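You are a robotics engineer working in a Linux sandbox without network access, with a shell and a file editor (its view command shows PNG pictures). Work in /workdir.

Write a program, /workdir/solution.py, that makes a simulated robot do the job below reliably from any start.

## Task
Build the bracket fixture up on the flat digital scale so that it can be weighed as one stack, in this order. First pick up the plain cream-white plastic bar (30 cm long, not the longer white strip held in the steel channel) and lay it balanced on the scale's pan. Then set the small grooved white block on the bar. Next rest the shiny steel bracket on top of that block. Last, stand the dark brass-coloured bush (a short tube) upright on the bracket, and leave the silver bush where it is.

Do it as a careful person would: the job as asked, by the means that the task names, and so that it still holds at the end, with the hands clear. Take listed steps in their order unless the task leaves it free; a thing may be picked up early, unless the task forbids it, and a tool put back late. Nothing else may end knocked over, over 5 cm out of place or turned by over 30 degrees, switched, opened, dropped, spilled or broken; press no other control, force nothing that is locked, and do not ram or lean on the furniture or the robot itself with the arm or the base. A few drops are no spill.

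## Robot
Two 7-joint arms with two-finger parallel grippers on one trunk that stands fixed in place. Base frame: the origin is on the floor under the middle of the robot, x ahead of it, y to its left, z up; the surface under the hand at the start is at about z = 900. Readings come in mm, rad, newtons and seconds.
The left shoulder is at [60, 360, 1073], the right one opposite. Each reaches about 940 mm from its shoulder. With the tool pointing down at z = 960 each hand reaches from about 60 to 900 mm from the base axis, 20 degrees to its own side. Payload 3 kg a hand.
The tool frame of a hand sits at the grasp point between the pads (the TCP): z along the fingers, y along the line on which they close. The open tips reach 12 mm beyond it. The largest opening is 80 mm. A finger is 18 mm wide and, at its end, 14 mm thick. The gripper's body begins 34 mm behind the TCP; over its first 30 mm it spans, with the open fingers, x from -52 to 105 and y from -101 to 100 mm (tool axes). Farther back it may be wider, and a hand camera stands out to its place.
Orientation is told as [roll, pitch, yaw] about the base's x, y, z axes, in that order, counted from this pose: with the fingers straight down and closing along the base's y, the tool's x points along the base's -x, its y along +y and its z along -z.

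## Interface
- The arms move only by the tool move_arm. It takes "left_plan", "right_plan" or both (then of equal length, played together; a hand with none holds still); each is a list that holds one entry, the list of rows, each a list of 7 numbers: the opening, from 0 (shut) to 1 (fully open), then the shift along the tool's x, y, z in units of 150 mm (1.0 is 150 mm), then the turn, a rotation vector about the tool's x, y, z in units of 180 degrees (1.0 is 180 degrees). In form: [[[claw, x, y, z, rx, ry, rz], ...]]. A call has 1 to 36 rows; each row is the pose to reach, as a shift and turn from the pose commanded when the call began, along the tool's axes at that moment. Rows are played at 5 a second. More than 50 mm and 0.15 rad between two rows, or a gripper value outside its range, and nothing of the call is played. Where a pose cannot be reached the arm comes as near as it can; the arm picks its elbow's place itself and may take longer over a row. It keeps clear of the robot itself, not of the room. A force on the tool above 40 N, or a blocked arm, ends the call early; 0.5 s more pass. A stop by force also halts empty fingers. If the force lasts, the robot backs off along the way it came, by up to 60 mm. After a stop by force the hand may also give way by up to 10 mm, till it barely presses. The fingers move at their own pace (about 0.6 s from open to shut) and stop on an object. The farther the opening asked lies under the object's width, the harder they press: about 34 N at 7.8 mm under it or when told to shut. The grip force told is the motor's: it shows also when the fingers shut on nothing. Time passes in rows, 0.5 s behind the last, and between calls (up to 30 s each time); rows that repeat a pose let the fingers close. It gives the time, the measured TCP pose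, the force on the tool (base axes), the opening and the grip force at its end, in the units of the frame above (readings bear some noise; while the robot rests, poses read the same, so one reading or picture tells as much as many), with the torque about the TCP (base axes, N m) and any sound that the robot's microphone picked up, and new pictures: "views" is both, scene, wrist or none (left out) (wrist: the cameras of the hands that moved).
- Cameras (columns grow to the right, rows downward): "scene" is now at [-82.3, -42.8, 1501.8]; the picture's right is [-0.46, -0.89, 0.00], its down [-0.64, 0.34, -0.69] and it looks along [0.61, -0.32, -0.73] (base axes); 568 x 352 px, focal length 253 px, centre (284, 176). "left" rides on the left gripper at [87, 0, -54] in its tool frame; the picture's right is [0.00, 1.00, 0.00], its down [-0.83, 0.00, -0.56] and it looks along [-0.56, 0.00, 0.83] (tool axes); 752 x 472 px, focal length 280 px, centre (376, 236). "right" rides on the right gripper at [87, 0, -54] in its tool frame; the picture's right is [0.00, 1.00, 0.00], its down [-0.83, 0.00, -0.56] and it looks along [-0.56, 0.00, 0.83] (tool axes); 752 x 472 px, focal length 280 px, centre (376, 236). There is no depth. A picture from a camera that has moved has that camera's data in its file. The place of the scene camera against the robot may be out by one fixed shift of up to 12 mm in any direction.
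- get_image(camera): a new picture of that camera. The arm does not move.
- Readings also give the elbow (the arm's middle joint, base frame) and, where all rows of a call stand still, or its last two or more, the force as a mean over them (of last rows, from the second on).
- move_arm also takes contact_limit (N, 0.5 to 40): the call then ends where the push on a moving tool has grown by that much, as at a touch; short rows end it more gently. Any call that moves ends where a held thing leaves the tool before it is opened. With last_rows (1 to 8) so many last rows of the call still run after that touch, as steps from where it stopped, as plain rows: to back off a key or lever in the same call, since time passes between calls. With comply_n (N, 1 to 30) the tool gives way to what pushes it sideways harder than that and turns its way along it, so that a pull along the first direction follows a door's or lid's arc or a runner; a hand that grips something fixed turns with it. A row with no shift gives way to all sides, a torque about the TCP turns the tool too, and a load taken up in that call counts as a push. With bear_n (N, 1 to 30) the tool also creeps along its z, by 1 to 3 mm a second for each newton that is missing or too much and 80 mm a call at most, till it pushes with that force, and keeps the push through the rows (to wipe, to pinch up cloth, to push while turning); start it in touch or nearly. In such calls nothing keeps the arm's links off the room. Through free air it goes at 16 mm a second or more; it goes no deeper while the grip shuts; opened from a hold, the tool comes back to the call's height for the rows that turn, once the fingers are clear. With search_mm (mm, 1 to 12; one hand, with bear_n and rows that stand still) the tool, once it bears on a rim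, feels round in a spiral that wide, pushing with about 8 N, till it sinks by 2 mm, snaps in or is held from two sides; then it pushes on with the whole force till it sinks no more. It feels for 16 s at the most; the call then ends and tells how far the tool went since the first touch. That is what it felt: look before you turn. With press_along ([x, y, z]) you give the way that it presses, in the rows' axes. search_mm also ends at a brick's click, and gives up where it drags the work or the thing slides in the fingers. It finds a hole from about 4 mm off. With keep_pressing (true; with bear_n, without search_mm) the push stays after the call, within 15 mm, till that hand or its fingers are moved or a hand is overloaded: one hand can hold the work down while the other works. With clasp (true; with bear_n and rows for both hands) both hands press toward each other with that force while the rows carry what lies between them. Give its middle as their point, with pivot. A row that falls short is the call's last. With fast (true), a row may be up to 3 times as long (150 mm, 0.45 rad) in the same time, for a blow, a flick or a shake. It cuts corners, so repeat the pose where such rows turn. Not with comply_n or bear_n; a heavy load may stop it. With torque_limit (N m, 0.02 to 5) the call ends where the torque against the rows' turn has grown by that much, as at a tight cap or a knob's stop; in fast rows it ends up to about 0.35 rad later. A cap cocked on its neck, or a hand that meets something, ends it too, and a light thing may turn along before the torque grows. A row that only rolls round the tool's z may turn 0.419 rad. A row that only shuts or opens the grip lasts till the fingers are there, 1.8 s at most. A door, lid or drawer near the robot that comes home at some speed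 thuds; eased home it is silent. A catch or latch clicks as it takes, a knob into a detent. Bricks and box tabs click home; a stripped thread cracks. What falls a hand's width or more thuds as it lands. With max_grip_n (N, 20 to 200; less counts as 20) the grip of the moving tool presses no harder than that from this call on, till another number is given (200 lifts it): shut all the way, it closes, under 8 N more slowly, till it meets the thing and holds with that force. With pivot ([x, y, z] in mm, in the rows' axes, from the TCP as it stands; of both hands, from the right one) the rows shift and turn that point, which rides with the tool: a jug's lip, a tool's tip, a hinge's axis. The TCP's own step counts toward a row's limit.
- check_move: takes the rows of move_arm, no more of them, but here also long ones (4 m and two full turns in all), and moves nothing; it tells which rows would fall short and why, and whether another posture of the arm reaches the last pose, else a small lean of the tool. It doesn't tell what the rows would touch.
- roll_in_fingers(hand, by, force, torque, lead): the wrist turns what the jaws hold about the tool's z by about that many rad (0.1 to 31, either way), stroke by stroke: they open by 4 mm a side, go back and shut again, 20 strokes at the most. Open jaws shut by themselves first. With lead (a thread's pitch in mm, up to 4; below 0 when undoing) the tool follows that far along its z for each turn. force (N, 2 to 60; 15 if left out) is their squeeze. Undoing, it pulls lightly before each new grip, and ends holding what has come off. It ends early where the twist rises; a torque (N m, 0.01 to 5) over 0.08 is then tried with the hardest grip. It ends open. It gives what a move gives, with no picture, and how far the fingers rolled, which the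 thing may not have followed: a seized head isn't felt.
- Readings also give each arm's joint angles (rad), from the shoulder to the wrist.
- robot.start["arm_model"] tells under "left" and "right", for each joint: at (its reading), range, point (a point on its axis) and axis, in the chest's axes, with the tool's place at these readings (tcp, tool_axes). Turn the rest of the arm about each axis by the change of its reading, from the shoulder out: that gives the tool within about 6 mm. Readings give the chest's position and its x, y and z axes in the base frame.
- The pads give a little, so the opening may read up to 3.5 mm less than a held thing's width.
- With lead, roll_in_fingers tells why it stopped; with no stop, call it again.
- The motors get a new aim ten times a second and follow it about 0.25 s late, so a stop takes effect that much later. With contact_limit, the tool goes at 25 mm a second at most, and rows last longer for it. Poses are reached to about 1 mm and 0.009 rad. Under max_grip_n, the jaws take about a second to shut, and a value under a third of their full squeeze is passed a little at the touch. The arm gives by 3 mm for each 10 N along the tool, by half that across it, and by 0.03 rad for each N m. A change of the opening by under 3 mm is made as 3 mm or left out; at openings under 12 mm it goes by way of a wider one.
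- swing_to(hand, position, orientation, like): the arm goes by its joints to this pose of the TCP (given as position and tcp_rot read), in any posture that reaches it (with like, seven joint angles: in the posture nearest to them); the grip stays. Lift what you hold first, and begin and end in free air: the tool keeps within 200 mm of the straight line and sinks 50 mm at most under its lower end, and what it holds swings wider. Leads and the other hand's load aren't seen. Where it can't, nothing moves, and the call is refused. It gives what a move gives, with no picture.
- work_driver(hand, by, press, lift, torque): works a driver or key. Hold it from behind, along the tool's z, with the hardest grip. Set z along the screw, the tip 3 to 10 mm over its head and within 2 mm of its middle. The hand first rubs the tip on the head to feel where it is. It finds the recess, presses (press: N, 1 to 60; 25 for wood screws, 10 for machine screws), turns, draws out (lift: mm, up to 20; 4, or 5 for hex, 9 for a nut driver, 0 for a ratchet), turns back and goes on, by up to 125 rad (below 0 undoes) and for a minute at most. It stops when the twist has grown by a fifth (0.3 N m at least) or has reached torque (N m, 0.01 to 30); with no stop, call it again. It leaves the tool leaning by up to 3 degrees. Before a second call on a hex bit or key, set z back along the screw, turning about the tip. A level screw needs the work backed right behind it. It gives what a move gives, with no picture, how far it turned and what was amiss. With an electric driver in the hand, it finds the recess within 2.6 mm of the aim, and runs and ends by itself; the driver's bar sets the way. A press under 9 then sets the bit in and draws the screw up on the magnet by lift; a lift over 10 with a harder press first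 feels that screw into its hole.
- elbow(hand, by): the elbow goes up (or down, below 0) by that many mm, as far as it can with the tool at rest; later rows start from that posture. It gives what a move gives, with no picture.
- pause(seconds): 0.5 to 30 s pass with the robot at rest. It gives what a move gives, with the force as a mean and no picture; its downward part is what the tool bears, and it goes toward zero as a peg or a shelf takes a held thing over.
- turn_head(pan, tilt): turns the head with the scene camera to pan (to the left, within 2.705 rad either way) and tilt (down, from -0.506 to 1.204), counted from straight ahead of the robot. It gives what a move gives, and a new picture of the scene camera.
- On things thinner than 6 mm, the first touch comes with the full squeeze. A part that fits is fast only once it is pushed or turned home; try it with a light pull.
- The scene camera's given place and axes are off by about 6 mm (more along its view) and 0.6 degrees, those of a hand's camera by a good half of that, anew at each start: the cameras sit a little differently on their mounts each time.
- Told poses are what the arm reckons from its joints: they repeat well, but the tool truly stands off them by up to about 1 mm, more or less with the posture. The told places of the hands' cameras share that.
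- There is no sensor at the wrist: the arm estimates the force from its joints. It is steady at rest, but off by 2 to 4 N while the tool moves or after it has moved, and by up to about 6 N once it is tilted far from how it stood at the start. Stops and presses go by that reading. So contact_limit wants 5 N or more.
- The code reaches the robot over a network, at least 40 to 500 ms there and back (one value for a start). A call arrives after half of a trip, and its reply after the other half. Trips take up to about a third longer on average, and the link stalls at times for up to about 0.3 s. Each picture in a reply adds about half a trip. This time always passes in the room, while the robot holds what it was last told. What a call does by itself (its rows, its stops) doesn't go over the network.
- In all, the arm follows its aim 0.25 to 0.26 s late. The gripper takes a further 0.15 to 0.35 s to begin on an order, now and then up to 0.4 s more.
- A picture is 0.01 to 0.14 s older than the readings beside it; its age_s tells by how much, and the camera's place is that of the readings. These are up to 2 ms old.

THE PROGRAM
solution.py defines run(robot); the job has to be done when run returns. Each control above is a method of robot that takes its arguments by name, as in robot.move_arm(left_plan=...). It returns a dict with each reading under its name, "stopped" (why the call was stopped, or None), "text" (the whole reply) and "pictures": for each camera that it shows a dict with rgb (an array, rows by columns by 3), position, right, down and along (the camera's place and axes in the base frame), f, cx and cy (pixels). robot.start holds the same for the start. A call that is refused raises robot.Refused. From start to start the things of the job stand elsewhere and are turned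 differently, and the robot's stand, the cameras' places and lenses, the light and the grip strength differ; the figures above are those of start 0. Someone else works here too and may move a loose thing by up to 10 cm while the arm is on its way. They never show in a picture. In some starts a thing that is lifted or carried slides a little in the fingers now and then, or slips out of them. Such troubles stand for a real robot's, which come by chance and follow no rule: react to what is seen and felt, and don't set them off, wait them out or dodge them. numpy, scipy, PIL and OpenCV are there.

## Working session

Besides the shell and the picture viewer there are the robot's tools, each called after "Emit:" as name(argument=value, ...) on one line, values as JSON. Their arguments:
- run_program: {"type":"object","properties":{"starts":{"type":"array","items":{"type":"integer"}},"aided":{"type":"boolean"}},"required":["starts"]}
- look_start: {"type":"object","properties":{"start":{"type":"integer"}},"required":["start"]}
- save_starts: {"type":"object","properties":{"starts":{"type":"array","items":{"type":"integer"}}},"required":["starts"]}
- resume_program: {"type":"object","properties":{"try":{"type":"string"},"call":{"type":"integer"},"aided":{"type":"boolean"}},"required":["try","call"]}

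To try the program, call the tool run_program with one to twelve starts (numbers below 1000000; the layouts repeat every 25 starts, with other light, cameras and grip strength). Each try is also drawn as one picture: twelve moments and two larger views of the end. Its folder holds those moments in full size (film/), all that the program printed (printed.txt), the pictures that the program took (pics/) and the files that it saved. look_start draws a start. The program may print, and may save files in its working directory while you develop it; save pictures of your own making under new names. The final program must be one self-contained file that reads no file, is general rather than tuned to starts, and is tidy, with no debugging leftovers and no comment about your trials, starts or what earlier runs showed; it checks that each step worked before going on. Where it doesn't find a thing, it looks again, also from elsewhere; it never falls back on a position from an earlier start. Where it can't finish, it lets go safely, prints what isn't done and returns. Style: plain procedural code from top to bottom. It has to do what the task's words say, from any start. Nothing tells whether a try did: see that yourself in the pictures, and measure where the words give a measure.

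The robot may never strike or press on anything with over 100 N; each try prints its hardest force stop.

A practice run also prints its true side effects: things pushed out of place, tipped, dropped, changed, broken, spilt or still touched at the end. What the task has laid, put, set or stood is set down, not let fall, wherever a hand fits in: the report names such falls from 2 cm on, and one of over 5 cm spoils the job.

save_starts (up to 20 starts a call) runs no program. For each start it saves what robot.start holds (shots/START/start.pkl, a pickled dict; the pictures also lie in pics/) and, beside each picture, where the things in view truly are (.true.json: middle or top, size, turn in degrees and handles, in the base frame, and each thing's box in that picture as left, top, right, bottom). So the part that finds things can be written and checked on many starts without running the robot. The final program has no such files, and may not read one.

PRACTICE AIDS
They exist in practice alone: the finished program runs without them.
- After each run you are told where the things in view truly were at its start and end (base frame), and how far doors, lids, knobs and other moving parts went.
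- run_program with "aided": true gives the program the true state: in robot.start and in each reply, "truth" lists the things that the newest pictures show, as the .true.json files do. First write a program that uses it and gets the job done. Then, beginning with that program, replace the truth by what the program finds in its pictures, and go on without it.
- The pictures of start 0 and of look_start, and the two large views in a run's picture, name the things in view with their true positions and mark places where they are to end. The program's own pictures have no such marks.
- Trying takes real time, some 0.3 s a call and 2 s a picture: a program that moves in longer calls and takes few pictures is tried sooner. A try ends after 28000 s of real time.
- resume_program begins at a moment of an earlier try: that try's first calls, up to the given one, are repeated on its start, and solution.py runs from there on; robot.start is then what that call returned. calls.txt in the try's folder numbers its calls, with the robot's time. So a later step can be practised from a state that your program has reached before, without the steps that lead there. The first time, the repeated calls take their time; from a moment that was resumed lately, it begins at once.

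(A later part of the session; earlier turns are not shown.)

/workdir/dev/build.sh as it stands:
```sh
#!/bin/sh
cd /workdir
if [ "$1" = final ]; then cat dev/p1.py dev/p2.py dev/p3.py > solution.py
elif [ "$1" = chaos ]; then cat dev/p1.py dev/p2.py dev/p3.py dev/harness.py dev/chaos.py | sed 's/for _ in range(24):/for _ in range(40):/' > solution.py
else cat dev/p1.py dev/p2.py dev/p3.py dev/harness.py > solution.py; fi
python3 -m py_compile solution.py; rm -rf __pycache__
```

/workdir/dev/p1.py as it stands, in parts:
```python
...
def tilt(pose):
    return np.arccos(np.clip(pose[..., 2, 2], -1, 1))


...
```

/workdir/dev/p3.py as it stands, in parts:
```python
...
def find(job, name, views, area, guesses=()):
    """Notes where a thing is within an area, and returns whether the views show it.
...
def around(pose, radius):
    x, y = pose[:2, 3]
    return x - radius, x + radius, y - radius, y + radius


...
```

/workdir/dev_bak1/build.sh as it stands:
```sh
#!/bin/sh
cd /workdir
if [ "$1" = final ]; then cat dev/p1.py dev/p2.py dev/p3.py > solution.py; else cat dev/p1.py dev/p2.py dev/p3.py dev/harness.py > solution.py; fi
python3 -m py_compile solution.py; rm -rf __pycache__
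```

```bash
cd /workdir; sed -n 1,420p dev/p3.py
```

```text
# ---------------------------------------------------------------- finding the things

SURVEY = [(((370, 480, 1330), 22), ((480, 60, 1260), 34)),
          (((510, 300, 1260), 34), ((510, -280, 1260), 34)),
          (((480, -60, 1260), 34), ((370, -440, 1330), 22)),
          (((330, 200, 1330), 15), ((330, -200, 1330), 15))]


def support_of(name):
    return STACK[STACK.index(name) - 1]


def seat(job, name):
    """The place on its support where a thing belongs."""
    support = support_of(name)
    offset = {"scale": PAN, "bracket": BUSH_SEAT}.get(support, frame((0, 0, SHAPES[support]["size"][2])))
    return job["things"][support] @ offset


def in_place(job, name):
    if name not in job["things"] or name == "scale":
        return name in job["things"]
    if not in_place(job, support_of(name)) or job["forms"][name] is not SHAPES[name]:
        return False
    offset = inverse(seat(job, name)) @ job["things"][name]
    return length(offset[:2, 3]) < (32 if name == "bar" else 16) and abs(offset[2, 3]) < 6 and tilt(offset) < 0.15


def resting_places(job, name):
    """The heights that a thing may rest at, each with what bears it there."""
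    places = [(BENCH, None)]
    if name == "bar":
        places.append((BENCH + SHAPES["bin"]["size"][2], None))
    if name in STACK:
        places += [(seat(job, upper)[2, 3], lower) for lower, upper in zip(STACK, STACK[1:STACK.index(name) + 1])
                   if lower in job["things"]]
    return places


def stands_level(job, name):
    return job["forms"][name] is SHAPES[name] and tilt(job["things"][name]) < 0.12


def level_guesses(job, name, form, views, area):
    for level, bearer in resting_places(job, name):
        within = area
        if bearer:
            low, high = corners(job, bearer).min(0), corners(job, bearer).max(0)
            within = (max(area[0], low[0]), min(area[1], high[0]), max(area[2], low[1]), min(area[3], high[1]))
        if min(within[1] - within[0], within[3] - within[2]) > 10:
            yield from (guess for guess in search(views, form, within, level)
                        if not bearer or beside_thing(job, bearer, guess[None, :3, 3])[0] < 0)


def find(job, name, views, area, guesses=()):
    """Notes where a thing is within an area, and returns whether the views show it.

    A thing that has been lost may lie or lean; it takes three views to tell how it leans.
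    """
    upset, guesses = name in job["lost"], list(guesses)
    for form in [SHAPES[name]] + [LYING_BUSH] * (upset and name == "bush"):
        guesses += [(guess, form) for guess in level_guesses(job, name, form, views, area)]
    fits = [(*refine(views, form, guess, (3, 3, 0, 0, 0, 0.04 if form["turn"] else 0)), form, 0) for guess, form in guesses]
    if upset and name in ("block", "bracket") and len(views) > 2:
        form = SHAPES[name]
        fits += [(*leaning_fit(views, form, guess @ frame(yaw=yaw)), form, 0.06)
                 for level in (BENCH + 20, BENCH + 58) for guess in search(views, form, area, level, 2)
                 for yaw in np.arange(0, 2 * form["turn"] - 0.1, np.pi)]
    white_on_white = name == "block" and in_place(job, "bar")
    fits = [(edge + 0.4 * cue - doubt, pose, form) for pose, edge, cue, form, doubt in fits
            if edge - doubt > form["needs"][0] and cue > form["needs"][1] - 0.3 * white_on_white]
    if fits:
        _, job["things"][name], job["forms"][name] = max(fits, key=lambda fit: fit[0])
    return bool(fits)


def around(pose, radius):
    x, y = pose[:2, 3]
    return x - radius, x + radius, y - radius, y + radius


def lose(job, name):
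    job["lost"][name] = job["things"].pop(name)


def confirm(job, name, views):
    """Finds a thing again near its last known place, and returns by how much it is out of that place."""
    before, form = job["things"][name], job["forms"][name]
    if not find(job, name, views, around(before, 130), [(before, form)] * (0.12 < tilt(before) < 1.2)):
        lose(job, name)
        raise Trouble(f"the {name} isn't where it was")
    if job["forms"][name] is not form:
        return np.inf
    turn = wrap(heading(job["things"][name]) - heading(before))
    if form["turn"] == 0 or (form["turn"] == np.pi / 2 and abs(turn) > np.pi / 2):
        job["things"][name] = job["things"][name] @ frame(yaw=np.pi if form["turn"] else -turn)
    return length(corners(job, name) - apply(before, form["corners"])).max()


def survey(job):
    """Looks the bench over with both hands, from other places each time, and finds what isn't known yet."""
    shift = np.array([(0, 0, 0), (40, 50, -30), (-40, -50, 20)][job["surveys"] % 3])
    job["surveys"] += 1
    set_opening(job, HANDS, 80)
    shots = {hand: [] for hand in HANDS}
    for places in SURVEY:
        play(job, {hand: line(hand, [tool_of(job, hand), camera_at(position + shift, outward)], 45)
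                   for hand, (position, outward) in zip(HANDS, places)})
        for hand in HANDS:
            shots[hand].append(snap(job, hand))
    job["lens"] = job["lens"] or {hand: calibrate(shots[hand]) for hand in HANDS}
    views = [make_view(picture, tool, 80, job["lens"][hand]) for hand in HANDS for picture, tool in shots[hand]]
    for name in SHAPES:
        if name not in job["things"]:
            find(job, name, views, WHOLE_BENCH)
        if name != "scale" and not (name in STACK and in_place(job, name)):
            views = hide_things(job, views, [name])
    job["clutter"] = map_clutter(job, views)
    park(job)


def close_views(job, place):
    """Three views of a place from the nearer hand."""
    hand = "left" if place[1] > 0 else "right"
    out = place[:2] - SHOULDER[hand][:2]
    set_opening(job, [hand], 80)
    views = []
    for aside, back in ((-90, 60), (90, 60), (0, 150)):
        back = max(back, length(out) - 620)
        tool = frame((*place[:2], 1180), np.arctan2(out[1], out[0])) @ camera_at(
            (-back, aside, 0), min(34, np.degrees(back / 280)))
        play(job, {hand: free_path(job, hand, tool)})
        views.append(look(job, hand))
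    park(job)
    return views


def look_closely(job, name, last):
    """Looks for a thing round a place, and sees whether its fall has shifted the stack."""
    views = close_views(job, last[:3, 3])
    found = find(job, name, views, around(last, 220))
    top = [other for other in STACK if other != name and in_place(job, other)][-1:]
    for other in top:
        pose, edge, _ = refine(hide_things(job, views, [name]), SHAPES[other], job["things"][other], (5, 5, 0, 0, 0, 0.08))
        if edge > 0.3:
            job["things"][other] = pose
    return found


def look_for(job, name):
    """Looks for a thing near where it was lost and, if that fails or keeps misleading, all over the bench."""
    job["searches"] += 1
    if name in job["lost"] and job["searches"] % 4 and look_closely(job, name, job["lost"][name]):
        return
    survey(job)
    if name not in job["things"]:
        raise Trouble(f"the {name} isn't to be seen")
    if name in job["lost"]:
        look_closely(job, name, job["things"][name])


# ---------------------------------------------------------------- the bar, too wide to grip

BAR_OPENING = 52
BAR_LEAN = np.radians(22)
BAR_UNDERSIDE = grid(np.linspace(-150, 150, 21), np.linspace(-50, 50, 7), [0])


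def cradle(bars, hand, spin, gap=0):
    """The tool pose whose slanted fingers reach under one end of the bar; the two hands make a V."""
    end = frame(yaw=np.pi * (hand == "left")) @ frame((-147 - gap, 0, 0), pitch=-BAR_LEAN)
    return bars @ end @ DOWN @ frame((9, 0, 6), yaw=spin)


def cradle_paths(bars, spins, gaps=0):
    gaps = np.broadcast_to(gaps, len(bars))
    return {hand: [cradle(bar, hand, spins[hand], gap) for bar, gap in zip(bars, gaps)] for hand in HANDS}


def bar_path(start, end, step=25):
    """Poses of the bar from one to another, starting and ending gently."""
    first = np.r_[start[:3, 3], heading(start), 0, 0]
    change = np.r_[end[:3, 3] - start[:3, 3], wrap(heading(end) - heading(start)), 0, 0]
    count = 4 + int((length(change[:3]) + 250 * abs(change[3])) / step)
    return frames(first + np.outer(1 - np.cos(np.linspace(0, np.pi, count)), change) / 2)


def bar_goals(job, start, spin_choices):
    """Places for the bar on the pan and the hands' spins for each, the roomiest first."""
    pan = seat(job, "bar")
    shifts = [shift for shift in grid(*[np.arange(-16, 17, 8)] * 2, [0]) if length(shift) < 20]
    turns = np.radians(np.arange(-97.5, 98, 7.5))
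    numbers = np.array([[*(pan[:3, 3] + shift), np.pi / 2 + turn, 0, 0] for turn in turns for shift in shifts])
    goals = frames(numbers)
    key = np.abs(apply(inverse(goals), apply(job["things"]["scale"], [TARE_KEY]))[:, 0, :2]) - (150, 50)
    cost = (2 * tightness(clearance(job, apply(goals, BAR_UNDERSIDE), ["bar"], pan[2, 3])) + 2 * tightness(key.max(1) - 6)
            + (length(numbers[:, :3] - pan[:3, 3]) / 9) ** 2 + np.abs(wrap(numbers[:, 3] - heading(start))))
    first = np.r_[start[:3, 3], heading(start), 0, 0]
    on_the_way = np.array([frames(first + share * (numbers - first)) for share in np.linspace(0, 1, 8)])
    on_the_way[..., 2, 3] = start[2, 3]
    spins = {}
    for hand in HANDS:
        costs = [sum(pose_cost(job, hand, cradle(raised(goals, 8), hand, spin, gap), BAR_OPENING, ["bar"])
                     for gap in (3, 16)) / 2 + strain(hand, cradle(on_the_way, hand, spin)).max(0)
                 for spin in spin_choices[hand]]
        spins[hand] = np.array(spin_choices[hand])[np.argmin(costs, 0)]
        cost += np.min(costs, 0)
    order = np.argsort(cost)
    order = order[np.sort(np.unique(numbers[order, 3], return_index=True)[1])]
    return [(cost[k], goals[k], {hand: spins[hand][k] for hand in HANDS}) for k in order[:12]]


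def choose_bar_goal(job, start, spin_choices):
    """The roomiest goal that both arms can really reach, and a little more."""
    for cost, goal, spins in bar_goals(job, start, spin_choices):
        above = raised(goal, start[2, 3] - goal[2, 3])
        past = goal @ frame((0, 0, 5), 0.05 * wrap(heading(goal) - heading(start)))
        bars = [*bar_path(start, above, 40), *bar_path(above, past, 60), past, raised(past, 60)]
        paths = cradle_paths(bars, spins, [0] * (len(bars) - 2) + [22, 22])
        lead_in = {hand: line(hand, [tool_of(job, hand), paths[hand][0]], 45) for hand in HANDS}
        count = max(len(path) for path in lead_in.values())
        if reachable(job, {hand: [*lead_in[hand], *[paths[hand][0]] * (count - len(lead_in[hand])), *paths[hand]]
                           for hand in HANDS}):
            return {"goal": goal, "spins": spins, "cost": cost}
    raise Trouble("the hands can't take the bar to the pan")


def carry_bar(job, end, step=18, **options):
    """Moves the cradle; the bar's pose is noted as it goes."""
    try:
        return play(job, cradle_paths(bar_path(job["things"]["bar"], end, step), job["cradle"]), **options)
    finally:
        left, right = (tool_of(job, hand) @ inverse(cradle(np.eye(4), hand, job["cradle"][hand])) for hand in HANDS)
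        job["things"]["bar"] = frame((left[:3, 3] + right[:3, 3]) / 2, heading(left))


def carry_bar_over(job, place, height):
    carry_bar(job, raised(place, height - place[2, 3]))


def leave_bar(job):
    """Draws the hands apart, so that the bar settles, and lifts them away."""
    play(job, cradle_paths([job["things"]["bar"]] * 14, job["cradle"], np.linspace(0, 4.3, 14) ** 2))
    job["cradle"] = None
    play(job, {hand: line(hand, [tool_of(job, hand), raised(tool_of(job, hand), 120)], 20) for hand in HANDS})


def lay_bar(job):
    if job["things"]["bar"][1, 0] < 0:
        job["things"]["bar"] = job["things"]["bar"] @ frame(yaw=np.pi)
    job["opening"].update(dict.fromkeys(HANDS, BAR_OPENING))
    start, either = raised(job["things"]["bar"], 55), dict.fromkeys(HANDS, (0, np.pi))
    plan = choose_bar_goal(job, start, either)
    if make_room(job, "bar", plan, lambda trial: choose_bar_goal(trial, start, either)):
        return
    spins = plan["spins"]
    if plan["cost"] > 45:
        raise Trouble("there is no room for the bar on the pan")

    play(job, {hand: free_path(job, hand, cradle(raised(job["things"]["bar"], 110), hand, spins[hand], 21))
               for hand in HANDS})
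    if confirm(job, "bar", [look(job, hand) for hand in HANDS]) > 20:
        raise Trouble("the bar has been moved")

    bar, kept = job["things"]["bar"], {hand: [spins[hand]] for hand in HANDS}
    goal = choose_bar_goal(job, raised(bar, 55), kept)["goal"]
    under = raised(bar, max(-11, BENCH + 26 - bar[2, 3]))
    if play(job, {hand: line(hand, [tool_of(job, hand), cradle(raised(bar, 60), hand, spins[hand], 21),
                                    cradle(under, hand, spins[hand], 21)], 8) for hand in HANDS}, contact_limit=10):
        raise Trouble("a hand met something beside the bar")
    play(job, cradle_paths([under] * 6, spins, np.linspace(21, 0, 6)))
    job["cradle"], job["things"]["bar"], job["bar's rest"] = spins, under, bar
    carry_bar(job, raised(bar, 55), 10)
    if sum(job["reply"][hand + "_force"][2] for hand in HANDS) > -0.5:
        raise Trouble("the hands don't bear the bar")

    for _ in range(3):
        carry_bar_over(job, goal, bar[2, 3] + 55)
        if confirm(job, "scale", hide_things(job, [look(job, hand) for hand in HANDS], ["bar", "bin"])) < 12:
            break
        goal = choose_bar_goal(job, job["things"]["bar"], kept)["goal"]

    carry_bar(job, raised(goal, 50), 25)
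    if carry_bar(job, raised(goal, 8), 5, contact_limit=12):
        raise Trouble("something is in the way over the pan")
    leave_bar(job)
    confirm(job, "bar", [look(job, hand) for hand in HANDS])


# ---------------------------------------------------------------- the things that one hand takes

# Where a thing is pinched: the point between the fingertips, the width there, the opening, and a handicap.
PINCHES = {
    "block": [((x, 0, 3), 60, 80, abs(x) / 12) for x in (0, -18, 18, -34, 34)],
    "bracket": [((16, 0.5, 8), 64, 80, 0), ((11, 32, 13), 2, 26, 5), ((20, -31, 9), 2, 26, 5)],
    "bush": [((0, 0, 13), 30, 54, 0)],
}


def grips(job, name):
    """For each pinch: its width and opening, then tool poses in the thing's frame as they come and once they
    hold, and their handicaps. The jaws may come askew to a thing that leans sideways, and right it as they shut."""
    if job["forms"][name] is LYING_BUSH:
        for width, tools in ((30, [frame(yaw=yaw) @ frame((-5, 0, 17), pitch=-0.35) for yaw in (0, np.pi)]),
                             (35, [frame((0, 0, 17), yaw) for yaw in (-np.pi / 2, np.pi / 2)])):
            yield width, width + 20, tools @ DOWN, tools @ DOWN, np.zeros(2)
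        return
    pose, level = job["things"][name], stands_level(job, name)
    skews = [0] if level else np.linspace(0, np.clip(-np.arcsin(pose[2, 1]), -0.5, 0.5), 4)
    yaws = np.linspace(0, 2 * np.pi, 12 if name == "bush" else 2, endpoint=False)
    for (x, y, z), width, opening, handicap in PINCHES[name]:
        middle = frame((x, y, 15))
        for skew in skews:
            yaw, lean, higher = grid(yaws, np.radians(np.arange(-24, 49, 6)), [0] if level else (0, 5, 10)).T
            heights = z + higher + 12 * np.cos(lean) + 9 * np.abs(np.sin(lean))
            holds = frames(np.column_stack(np.broadcast_arrays(x, y, heights, yaw, 0, lean))) @ DOWN
            comes = middle @ frame(roll=skew) @ inverse(middle) @ holds
            edges = apply(inverse(comes), SHAPES[name]["points"])[:, :, None]
            fit = length(beyond(np.maximum(PALM_BOXES[:, 0] - edges, edges - PALM_BOXES[:, 1]), 0)).min((1, 2)) > 5
            handicaps = handicap + 4 * (lean ** 2 + tilt(pose @ comes @ DOWN) ** 2) + 15 * skew ** 2 + higher / 3
            if fit.any():
                yield width, opening, comes[fit], holds[fit], handicaps[fit]


def reach_cost(job, name, hand, tools, opening, floor):
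    """The cost of tool poses at a thing and on the way to it; between the bracket's walls the jaws must lie along it."""
    skip, across = [name], 0
    if name == "bush" and "bracket" in job["things"] and floor > BENCH + 50:
        skip, across = [name, "bracket"], (tools[..., :3, 1] @ job["things"]["bracket"][:3, 1] / 0.2) ** 2
    return across + np.maximum(*(pose_cost(job, hand, backed_off(tools, distance), opening, skip, floor)
                                 for distance in (0, 70)))


def stack_goals(job, name):
    """Poses of a thing on its seat, with a cost: the bracket must leave a hand room for the bush."""
    turns = np.radians(np.arange(0, 360, 15))
    goals = seat(job, name) @ frames([[0, 0, 0, turn, 0, 0] for turn in turns])
    costs = 0.5 * np.abs(np.sin(turns)) * (name == "block")
    if name == "bracket":
        later = np.array([goals @ BUSH_SEAT @ frame((0, 0, 25), yaw) @ DOWN for yaw in (-np.pi / 2, np.pi / 2)])
        costs = np.min([pose_cost(job, hand, later, 44, [name], goals[0, 2, 3]) for hand in HANDS], (0, 1))
    return goals, costs


def bench_goals(job, name):
    """Poses on free bench, with a cost. A lying bush is stood all but upright there or, failing that, only laid there."""
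    spots = grid(np.arange(420, 740, 40), np.arange(-200, 520, 40), [BENCH])
    costs = (beyond(SHAPES[name]["size"][0] / 2 + 95, clearance(job, spots[:, None], [name])) / 8
             + beyond(280, length(spots - seat(job, "bar")[:3, 3])) / 8
             + length(spots - job["things"][name][:3, 3]) / 150)
    stances = [(frame(), 0)]
    if job["forms"][name] is LYING_BUSH:
        stances = [(frame(), 25)] + [(frame((0, 0, 20.8), pitch=pitch) @ frame((0, 0, -15)), 0) for pitch in (-1.31, 1.31)]
    goals = [(frame(spots[k], yaw) @ stance, costs[k] + handicap) for k in np.argsort(costs)[:5]
             for yaw in np.radians(np.arange(0, 360, 30)) for stance, handicap in stances]
    return np.array([goal for goal, _ in goals]), np.array([cost for _, cost in goals])


def carry_path(job, name, hand, grip, start, goal):
    """From a tool pose that holds a thing to just over the thing's goal."""
    size = job["forms"][name]["size"]
    load = apply(inverse(grip), grid(*(np.linspace(-s / 2, s / 2, int(s / 12) + 2) for s in size[:2]), (0, size[2])))
    body = np.vstack([hand_points(size[1]), load])
    return [start, *route(job, hand, raised(start, 22), raised(goal @ grip, 22), body, 20, [name], 25)]


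def choose_transfer(job, name, goals, goal_costs):
    """The roomiest hand, grip and goal that the arm can really reach."""
    pose, picks, plans = job["things"][name], [], []
    for width, opening, comes, holds, handicaps in grips(job, name):
        for hand in HANDS:
            costs = handicaps + reach_cost(job, name, hand, pose @ comes, opening, corners(job, name)[:, 2].min())
            costs += sum(15 * np.exp(-length(apply(pose @ comes, PALM) - failed).mean(1) / 30) for failed in job["failed"])
            picks += [{"cost": cost, "hand": hand, "come": come, "hold": hold, "width": width, "opening": opening}
                      for cost, come, hold in zip(costs, comes, holds)]
    floor = apply(goals, job["forms"][name]["corners"])[..., 2].min()
    for pick in sorted(picks, key=lambda pick: pick["cost"])[:60]:
        hand, tools = pick["hand"], goals @ pick["hold"]
        twist = arm_state(hand, tools)[1] - arm_state(hand, pose @ pick["come"])[1]
        costs = (pick["cost"] + goal_costs + 0.3 * np.abs(twist)
                 + reach_cost(job, name, hand, tools, min(80, pick["width"] + 16), floor))
        plans += [{**pick, "cost": costs[k], "goal": goals[k]} for k in np.argsort(costs)[:2]]
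    for plan in sorted(plans, key=lambda plan: plan["cost"])[:50]:
        hand, first, last = plan["hand"], pose @ plan["come"], plan["goal"] @ plan["hold"]
        if reachable(job, {hand: [*free_path(job, hand, backed_off(first, 70)),
                                  *carry_path(job, name, hand, plan["hold"], first, plan["goal"]), last, backed_off(last, 70)]}):
            return plan
    raise Trouble(f"no hand can take the {name} to its place")


def pick_up(job, name, plan):
    hand = plan["hand"]
    job["opening"][hand] = plan["opening"]
    job["failed"].append(apply(job["things"][name] @ plan["come"], PALM))
    play(job, {hand: free_path(job, hand, backed_off(job["things"][name] @ plan["come"], 70))})
    if confirm(job, name, [look(job, hand)]) > 15:
        raise Trouble(f"the {name} has been moved")
    tool = job["things"][name] @ plan["come"]
    move(job, hand, backed_off(tool, 55))
    if move(job, hand, tool, step=5, contact_limit=7):
        raise Trouble(f"the hand met something on its way to the {name}")
    set_opening(job, [hand], 0)
    width = job["reply"][hand + "_grip_width"]
    if width < 1 or (abs(width - plan["width"]) > 7 and stands_level(job, name)):
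        job["opening"][hand] = plan["opening"]
        raise Trouble(f"the grip on the {name} missed")
    job["failed"].pop()
    job["held"] = hand, name, plan["hold"]


def check_hold(job):
    """Sees how the held thing sits in the fingers now."""
    hand, name, grip = job["held"]
    view, form = look(job, hand), job["forms"][name]
    tool = view["tool"]
    pose, edge, _ = refine([view], form, tool @ inverse(grip), (4, 1, 3, 0.03, 0.08, 0.04), tool[:3, :3], 0.018)
    if edge > form["needs"][0]:
        job["held"] = hand, name, inverse(pose) @ tool
```

```bash
cd /workdir; sed -n '421,$p' dev/p3.py; cat dev/chaos.py; cat dev/pre.sh
```

```text
def lower(job, hand, depth):
    """Lowers a hand until it bears on something; a touch counts only if it is felt twice."""
    bottom, last = raised(tool_of(job, hand), -depth), np.inf
    while move(job, hand, bottom, step=2 if depth < 40 else 4, contact_limit=6):
        height = tool_of(job, hand)[2, 3]
        if last - height < 2:
            return True
        last = height
    return False


def release(job):
    hand, name, grip = job["held"]
    job["things"][name] = tool_of(job, hand) @ inverse(grip)
    job["held"] = None
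    set_opening(job, [hand], min(80, job["reply"][hand + "_grip_width"] + 16))
    move(job, hand, backed_off(tool_of(job, hand), 70), step=10)


def put_down(job, goal):
    hand, name, grip = job["held"]
    play(job, {hand: carry_path(job, name, hand, grip, tool_of(job, hand), goal)})
    check_hold(job)
    tool = goal @ job["held"][2]
    move(job, hand, raised(tool, 20), step=8)
    if not lower(job, hand, 32):
        raise Trouble(f"nothing bears the {name}")
    release(job)
    set_opening(job, [hand], 80)
    confirm(job, name, [look(job, hand)])


def set_aside(job, name):
    plan = choose_transfer(job, name, *bench_goals(job, name))
    pick_up(job, name, plan)
    put_down(job, plan["goal"])


def make_room(job, name, plan, replan):
    """Sets aside a thing that is due later, if the plan for this one is much better without it there."""
    for other in STACK[STACK.index(name) + 1:]:
        if plan["cost"] > 11 and other in job["things"]:
            rest = {key: pose for key, pose in job["things"].items() if key != other}
            if replan({**job, "things": rest})["cost"] < plan["cost"] - 9:
                set_aside(job, other)
                return True
    return False


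def stack_up(job, name):
    plan = choose_transfer(job, name, *stack_goals(job, name))
    if not make_room(job, name, plan, lambda trial: choose_transfer(trial, name, *stack_goals(trial, name))):
        pick_up(job, name, plan)
        put_down(job, plan["goal"])


# ---------------------------------------------------------------- the job

def let_go(job):
    """After a step that failed: sets down what is still held, and draws the hands back."""
    if job["cradle"]:
        rest = job["bar's rest"]
        carry_bar_over(job, job["things"]["bar"], rest[2, 3] + 55)
        carry_bar_over(job, rest, rest[2, 3] + 55)
        carry_bar(job, raised(rest, 8), 5, contact_limit=12)
        leave_bar(job)
        lose(job, "bar")
    if job["held"]:
        hand, name, _ = job["held"]
        if job["reply"][hand + "_grip_width"] > 1:
            lower(job, hand, tool_of(job, hand)[2, 3] - BENCH)
        release(job)
        lose(job, name)
    for hand in HANDS:
        tool = tool_of(job, hand)
        if tool[2, 3] < BENCH + 140:
            set_opening(job, [hand], job["opening"][hand])
            move(job, hand, backed_off(tool, 50), step=10)


def recover(job):
    for _ in range(3):
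        try:
            let_go(job)
            park(job)
            return
        except (Trouble, job["robot"].Refused) as trouble:
            print("While letting go:", trouble)


def check_stack(job):
    """Looks at the stack again from several sides; the bracket's height vouches for the block hidden under it."""
    views = close_views(job, job["things"]["bar"][:3, 3])
    for name in ("bush", "bracket", "bar"):
        confirm(job, name, hide_things(job, views, STACK[STACK.index(name) + 1:]))
    return in_place(job, STACK[-1])


def run(robot):
    job = {"robot": robot, "reply": robot.start, "opening": dict.fromkeys(HANDS, 80), "lens": None, "surveys": 0, "searches": 0,
           "things": {}, "forms": dict(SHAPES), "clutter": [], "lost": {}, "failed": [], "held": None, "cradle": None}
    for _ in range(24):
        name = next((name for name in STACK if not in_place(job, name)), None)
        try:
            if name is None:
                if check_stack(job):
                    print("The stack stands on the scale.")
                    return
            elif name not in job["things"]:
                look_for(job, name)
            elif name == "bar":
                lay_bar(job)
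            elif stands_level(job, name):
                stack_up(job, name)
            else:
                set_aside(job, name)
            park(job)
        except (Trouble, robot.Refused) as trouble:
            print("Trying again:", trouble)
            recover(job)
    print("Not done:", ", ".join(name for name in STACK[1:] if not in_place(job, name)))

# ==== CHAOS (dev only): lets things fall on the way, to exercise the recoveries
_CH={'block':3,'bracket':3,'bush':3}; _CR=np.random.default_rng()
_pd=put_down
def put_down(job,goal):
    hand,name,grip=job['held']
    if _CH[name]>0 and goal[2,3]>935 and tilt(goal)<.2:
        _CH[name]-=1
        P=np.array(carry_path(job,name,hand,grip,tool_of(job,hand),goal)); C=(P@inverse(grip))[:,:3,3]
        d=np.minimum(beside_thing(job,'bar',C),beside_thing(job,'scale',C)+10)
        ok=np.nonzero((d<(45 if name!='bush' else 200))&(d>(-15 if name=='block' else -45))&(np.arange(len(d))>1))[0]
        if len(ok):
            k=_CR.choice(ok); w=job['reply'][hand+'_grip_width']
            play(job,{hand:P[:k+1]}); set_opening(job,[hand],min(80,w+9)); job['reply'][hand+'_grip_width']=0
            _log('CHAOS drop',name,_ps(P[k]@inverse(grip)),'d',round(d[k]))
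            move(job,hand,raised(tool_of(job,hand),40)); job['reply'][hand+'_grip_width']=0
            raise Trouble('chaos')
    return _pd(job,goal)
#!/bin/sh
# after build.sh: pre.sh x y  -> preloads the scale's place for resumed tests
cat >> /workdir/solution.py <<F

_sv=survey
def survey(job):
    job['things'].setdefault('scale',frame(($1,$2,900))); _sv(job)
F
```

```bash
cd /workdir; python3 - <<'E'
s=open('dev/p3.py').read()
s=s.replace("""    if not find(job, name, views, around(before, 130), [(before, form)] * (0.12 < tilt(before) < 1.2)):
""","""    leaning = [(before, form)] if 0.12 < tilt(before) < 1.2 else []
    if not find(job, name, views, around(before, 130), leaning):
""")
open('dev/p3.py','w').write(s)
E
grep -n '\] \* (' dev/p*.py; cat dev/harness.py; cat dev/lg.sh; dev/build.sh; dev/pre.sh 470 -94
```

```text
dev/p1.py:248:        edge += np.mean(free * (field[..., 0] * (dy * dy - dx * dx) - field[..., 1] * 2 * dx * dy), 1)
dev/p1_old.py:195:        edge += np.mean(free * (field[..., 0] * (dy * dy - dx * dx) - field[..., 1] * 2 * dx * dy), 1)
dev/p2.py:195:    paths = {hand: [*path, *[path[-1]] * (count - len(path))] for hand, path in paths.items()}
dev/p3.py:63:    for form in [SHAPES[name]] + [LYING_BUSH] * (upset and name == "bush"):
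dev/p3.py:222:        paths = cradle_paths(bars, spins, [0] * (len(bars) - 2) + [22, 22])
dev/p3.py:225:        if reachable(job, {hand: [*lead_in[hand], *[paths[hand][0]] * (count - len(lead_in[hand])), *paths[hand]]


# ==== DEV HARNESS
import pickle as _pk, time as _time, traceback as _tb, builtins as _bi
_TN={'bar':'white bar','bin':'parts bin','scale':'parts scale','block':'white nest block','bush':'brass bush','silver bush':'steel bush','bracket':'steel bracket'}
_D={'truth':{},'t':0,'n':0,'rec':[],'J':[],'t0':_time.time()}
_LOG=open('log.txt','w')
def _log(*a):
    _bi.print(f"[{_D['n']} {_D['t']:.0f}s]",*a,file=_LOG,flush=True)
def print(*a):
    _log('PRINT',*a); _bi.print(*[str(x)[:70] for x in a])
def _ps(p): return f"({p[0,3]:.1f},{p[1,3]:.1f},{p[2,3]:.1f} y{np.degrees(heading(p)):.0f} t{np.degrees(tilt(p)):.0f})"
def _err(job,name,p):
    t=_D['truth'].get(_TN[name])
    if not t: return ''
    c=apply(p,[[0,0,job['forms'][name]['size'][2]/2]])[0]
    return f" err {np.round(c-t['centre'],1)} true y{t['yaw']} t{t['tilt']} z{t['foot_top_z']}"
class _R:
    def __init__(s,r): s.r=r; s.start=r.start; s.Refused=r.Refused
    def __getattr__(s,k):
        f=getattr(s.r,k)
        def g(**kw):
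            r=f(**kw); _D['n']+=1; _D['t']=r.get('time',_D['t'])
            if k in('move_arm','swing_to'): _D['J'].append({q:r[q] for q in r if q.startswith(('left','right'))})
            if r.get('pictures'): _D['truth'].update({t['name']:t for t in r.get('truth',[])})
            if k=='check_move' and 'fall short' in r['text']: _log('check:',r['text'][:150])
            if k=='move_arm' and (r['stopped'] or 'out of reach' in r['text']):
                _log('move:',(r['stopped'] or [l for l in r['text'].split('\n') if 'out of reach' in l][0])[:130],*[(r[h+'_position'],r[h+'_force'],r[h+'_grip_width']) for h in HANDS if h+'_plan' in kw])
            return r
        return g
def _wrap(name,after=None,before=None):
    f=globals()[name]
    def g(*a,**k):
        if before: before(*a,**k)
        r=f(*a,**k)
        if after: after(r,*a,**k)
        return r
    globals()[name]=g
_D['fits']=[]
_wrap('refine',lambda r,*a,**k:_D['fits'].append((r,a[1])))
def _fits(n=3):
    F=sorted(_D['fits'],key=lambda f:-f[0][1]-.4*f[0][2]); out=[]
    for (p,e,c),form in F:
        if all(length(p[:3,3]-q[:3,3])>4 for q,_ in out): out.append((p,f"{'L' if form is LYING_BUSH else ''}{_ps(p)} {e:.2f}/{c:.2f}"))
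    _D['fits'].clear(); return ' | '.join(s for _,s in out[:n])
_wrap('find',lambda r,job,name,*a,**k:_log('find',name,r,(_ps(job['things'][name])+_err(job,name,job['things'][name])) if r else ('true',_D['truth'].get(_TN[name],{}).get('centre')),'::',_fits()),lambda job,name,*a,**k:(_log('  other fits',_fits()) if _D['fits'] else 0))
def _snap(r,job,hand):
    _D['rec'].append(dict(n=_D['n'],hand=hand,pic=r[0],tool=r[1],width=job['reply'][hand+'_grip_width'],truth=dict(_D['truth']),things=dict(job['things']),held=job['held'],lens=job['lens'],cradle=job['cradle'],forms={k:v is LYING_BUSH for k,v in job['forms'].items()},lost=dict(job['lost']),clutter=job['clutter'] if len(_D['rec'])==8 else None))
_wrap('snap',_snap)
_wrap('choose_bar_goal',lambda r,job,*a:_log('bar goal',_ps(r['goal']),[int(x>1) for x in r['spins'].values()],round(r['cost']),'pan',_ps(seat(job,'bar'))))
def _tr(r,job,name,*a):
    T=job['things'][name]@r['come']; h=r['hand']
    _log('transfer',name,h,'cost',round(r['cost']),'grip',np.round(r['hold'][:3,3]),'lean',round(np.degrees(tilt(r['hold']@DOWN))),'skew',round(np.degrees(tilt(inverse(r['come'])@r['hold']))),'tool',_ps(T@DOWN),'goal',_ps(r['goal']),'s',round(arm_state(h,T)[0]),'clear',round(clearance(job,outline(h,T,hand_points(r['opening'])),[name],corners(job,name)[:,2].min())))
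_wrap('choose_transfer',_tr)
def _hb(job): _D['g']=job['held'][2]; _D['fits'].clear()
def _ha(r,job):
    hand,name,g=job['held']; t=tool_of(job,hand); d=_D['g']@inverse(g)
    _log('hold',name,'w',job['reply'][hand+'_grip_width'],'change',_ps(d),'nominal',_err(job,name,t@inverse(_D['g'])),'fit',_err(job,name,t@inverse(g)).split(' true')[0],'::',_fits(1))
_wrap('check_hold',_ha,_hb)
_wrap('release',None,lambda job:_log('release',job['held'][1],_ps(tool_of(job,job['held'][0])@inverse(job['held'][2])),job['reply'][job['held'][0]+'_force']))
_wrap('leave_bar',None,lambda job:_log('leave bar',*[(job['reply'][h+'_position'],job['reply'][h+'_force']) for h in HANDS]))
_wrap('set_opening',lambda r,job,hands,o:o==0 and _log('shut',job['reply'][hands[0]+'_grip_width']))
def _pk2(r,job):
    m=str([(np.round(job['reply'][h+'_joint angles'],1).tolist(),np.round(job['reply'][h+'_elbow']).tolist()) for h in HANDS])
    if m!=_D.get('pk'): _log('parked',m)
    _D['pk']=m
_wrap('park',_pk2)
_wrap('look',lambda r,job,hand:job['cradle'] and hand=='right' and _log('cradle',_err(job,'bar',job['things']['bar']),[job['reply'][h+'_force'] for h in HANDS]))
_wrap('carry_bar',lambda r,job,*a,**k:_log('carried',round(sum(job['reply'][h+'_force'][2] for h in HANDS),1)))
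_run=run
def run(robot):
    try: _run(_R(robot))
    except BaseException:
        _log(_tb.format_exc()); raise
    finally:
        _log('end, real',round(_time.time()-_D['t0']))
        _pk.dump(_D['J'],open('J.pkl','wb'))
        _pk.dump(_D['rec'],open('rec.pkl','wb'))
#!/bin/sh
# usage: lg.sh run [skip lines] [width]
tail -n +${2:-9} /workdir/runs/$1/log.txt | grep -v -E "parked|as much as was asked|carried|other fits|leave bar|PRINT Trying again: stopped|check:|cradle  err" | sed -E 's/ \| .*//; s/ :: \([^)]*\)//; s/np.float64//g; s/; the commanded pose is now the measured one//; s/([0-9])\.[0-9]([], )])/\1\2/g; s/^\[([0-9]+) [0-9]+s\]/\1/; s/ +/ /g; s/stopped in //; s/the held thing left the tool/SLIP/' | cut -c1-${3:-150}
```

Emit:
resume_program(try="012_start15", call=104, aided=true)

```text
start 15: the program ran to its end; ended at 860 s after 289 calls; force stops 0; side effects: none; picture: runs/015_start15/film.png
truly, at the start (base frame, mm): white bar middle [460.0, -350.0, 1036.0], turned -90.0 degrees; parts scale pan top [488.0, -94.0, 918.0], turned -90.0 degrees; white nest block middle [844.0, -17.0, 913.0], turned -52.0 degrees; steel bracket middle [733.0, -403.0, 917.0], turned -80.0 degrees; brass bush middle [789.0, 102.0, 917.0], turned -166.0 degrees; parts bin middle [470.0, -350.0, 962.0], turned -90.0 degrees; blue reset button middle [695.0, -605.0, 977.0], slid to -0.0 (shut 0.0, open 4.0); parts scale tare button middle [384.0, -149.0, 919.0], slid to -0.0 (shut 0.0, open 2.0); parts scale middle [470.0, -94.0, 909.0], turned -90.0 degrees; green push button middle [695.0, -653.0, 977.0], slid to -0.0 (shut 0.0, open 4.0); steel bush middle [690.0, -4.0, 917.0], turned -90.0 degrees; yellow weld button middle [695.0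, -701.0, 977.0], slid to -0.0 (shut 0.0, open 4.0)
truly, at the end (base frame, mm): white bar middle [479.0, -99.0, 929.0], turned -16.0 degrees; parts scale pan top [488.0, -94.0, 918.0], turned -90.0 degrees; white nest block middle [558.0, 34.0, 913.0], turned -8.0 degrees; steel bracket middle [733.0, -403.0, 917.0], turned -80.0 degrees; brass bush middle [789.0, 102.0, 917.0], turned -168.0 degrees; parts bin middle [470.0, -350.0, 962.0], turned -90.0 degrees; blue reset button middle [695.0, -605.0, 977.0], slid to -0.0 (shut 0.0, open 4.0); green push button middle [695.0, -653.0, 977.0], slid to -0.0 (shut 0.0, open 4.0)
truly, parts that move: blue reset button slides from 0 (shut) to 4 (open) mm: -0 at the start, -0 to -0 on the way, -0 at the end; parts scale tare button slides from 0 (shut) to 2 (open) mm: -0 at the start, -0 to -0 on the way, -0 at the end; green push button slides from 0 (shut) to 4 (open) mm: -0 at the start, -0 to -0 on the way, -0 at the end; yellow weld button slides from 0 (shut) to 4 (open) mm: -0 at the start, -0 to -0 on the way, -0 at the end
Trying again: the block isn't where it was
Trying again: stopped in row 12 (left hand): the held thing left the tool; the comma
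Trying again: the hand met something on its way to the block
Trying again: the hand met something on its way to the block
Trying again: the hand met something on its way to the block
Trying again: the hand met something on its way to the block
Trying again: the hand met something on its way to the block
Trying again: the hand met something on its way to the block
Trying again: the hand met something on its way to the block
Trying again: the hand met something on its way to the block
Trying again: the hand met something on its way to the block
Trying again: the hand met something on its way to the block
Trying again: the hand met something on its way to the block
Trying again: the hand met something on its way to the block
Trying again: the hand met something on its way to the block
Trying again: the hand met something on its way to the block
Trying again: the hand met something on its way to the block
Trying again: the hand met something on its way to the block
Trying again: the hand met something on its way to the block
Trying again: the hand met something on its way to the block
Not done: block, bracket, bush
```

```bash
cd /workdir; dev/lg.sh 015_start15 1 220 | head -40
```

```text
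13 find bar True (478,-100,918 y-16 t0) err [-0 -1 0. ] true y-16 t90 z[918, 940] 0.65/0.81
13 find bin True (468,-351,900 y0 t0) err [-1 -1 0] true y-90 t0 z[900, 1025] 0.58/0.75
13 find block True (623,-58,900 y-13 t0) err [ 4 -2. -24. ] true y-16 t35 z[900, 973] 0.26/0.54
13 find bush True (789,100,900 y-0 t0) err [ 0 -2. 0] true y-168 t0 z[900, 935] 0.60/-0.00
13 find silver bush True (690,-5,900 y-0 t0) err [ 0 -1 0] true y-90 t0 z[900, 935] 0.60/0.53
13 find bracket True (732,-405,900 y-80 t0) err [-0 -2 0. ] true y-80 t0 z[900, 934] 0.33/0.91
17 transfer block right cost 27 grip [34. 0. 15.] lean 0 skew 0 tool (656,-65,915 y-13 t0) goal (478,-100,940 y-16 t0) s 580 clear -3
18 transfer block right cost 27 grip [34. 0. 15.] lean 0 skew 0 tool (656,-65,915 y-13 t0) goal (478,-100,940 y-16 t0) s 580 clear -3
19 transfer block right cost 27 grip [34. 0. 15.] lean 0 skew 0 tool (656,-65,915 y-13 t0) goal (478,-100,940 y-16 t0) s 580 clear -3
22 find block False ('true', [619, -56, 937]) 0.12/0.77
22 PRINT Trying again: the block isn't where it was
34 find block True (615,-64,926 y-8 t34) err [ 0 -2 0. ] true y-16 t35 z[900, 973] 0.55/0.64
37 transfer block right cost 5 grip [-18. 0. 17.] lean 18 skew 0 tool (603,-51,944 y172 t32) goal (620,160,900 y-0 t0) s 608 clear 20
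40 find block True (617,-61,926 y-8 t34) err [2 0 0. ] true y-16 t35 z[900, 973] 0.48/0.54
43 shut 59.9
45 hold block w 59 change (-0,0,-0 y-0 t1) nominal err [2. 0 0] true y-1 t0 z[921, 947] fit err [1 0 0] 0.39/0.51
48 release block (619,160,900 y0 t1) [0, 1, -0]
52 find block True (620,160,900 y0 t0) err [2. 0 0. ] true y0 t0 z[900, 926] 0.59/0.77
56 transfer block left cost 0 grip [ 0. 0. 15.] lean 0 skew 0 tool (620,160,915 y0 t0) goal (480,-101,940 y-16 t0) s 509 clear 66
58 find block True (618,159,900 y-0 t0) err [ 0 -0 0. ] true y0 t0 z[900, 926] 0.53/0.77
61 shut 59.9
62 move: row 12 (left hand): SLIP ([528, -13, 975], [-0, 0, 1], 0)
62 release block (528,-13,960 y-11 t0) [-0, 0, 1]
73 find block True (558,32,900 y-8 t0) err [ 0 -1 0. ] true y-8 t0 z[900, 926] 0.57/0.90
74 transfer block right cost 25 grip [34. 0. 17.] lean 18 skew 0 tool (592,27,917 y172 t18) goal (480,-100,940 y-16 t0) s 529 clear 0
75 transfer block right cost 25 grip [34. 0. 17.] lean 18 skew 0 tool (592,27,917 y172 t18) goal (480,-100,940 y-16 t0) s 529 clear 0
76 transfer block right cost 25 grip [34. 0. 17.] lean 18 skew 0 tool (592,27,917 y172 t18) goal (480,-100,940 y-16 t0) s 529 clear 0
79 find block True (559,34,900 y-8 t0) err [1 0 0. ] true y-8 t0 z[900, 926] 0.58/0.77
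81 PRINT Trying again: the hand met something on its way to the block
86 transfer block right cost 26 grip [34. 0. 17.] lean 12 skew 0 tool (593,29,916 y-8 t12) goal (480,-100,940 y-16 t0) s 544 clear 0
87 transfer block right cost 26 grip [34. 0. 17.] lean 12 skew 0 tool (593,29,916 y-8 t12) goal (480,-100,940 y-16 t0) s 544 clear 0
88 transfer block right cost 26 grip [34. 0. 17.] lean 12 skew 0 tool (593,29,916 y-8 t12) goal (480,-100,940 y-16 t0) s 544 clear 0
91 find block True (557,33,900 y-8 t0) err [-0 -0 0. ] true y-8 t0 z[900, 926] 0.54/0.77
93 PRINT Trying again: the hand met something on its way to the block
98 transfer block right cost 34 grip [-34. 0. 18.] lean 30 skew 0 tool (523,38,917 y172 t30) goal (480,-100,940 y-16 t0) s 466 clear -6
99 transfer block right cost 34 grip [-34. 0. 18.] lean 30 skew 0 tool (523,38,917 y172 t30) goal (480,-100,940 y-16 t0) s 466 clear -6
100 transfer block right cost 34 grip [-34. 0. 18.] lean 30 skew 0 tool (523,38,917 y172 t30) goal (480,-100,940 y-16 t0) s 466 clear -6
103 find block True (559,34,900 y-8 t0) err [1 0 0. ] true y-8 t0 z[900, 926] 0.62/0.77
105 PRINT Trying again: the hand met something on its way to the block
110 transfer block right cost 32 grip [34. 0. 18.] lean 24 skew 0 tool (593,29,917 y172 t24) goal (480,-100,940 y-16 t0) s 519 clear 2
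```

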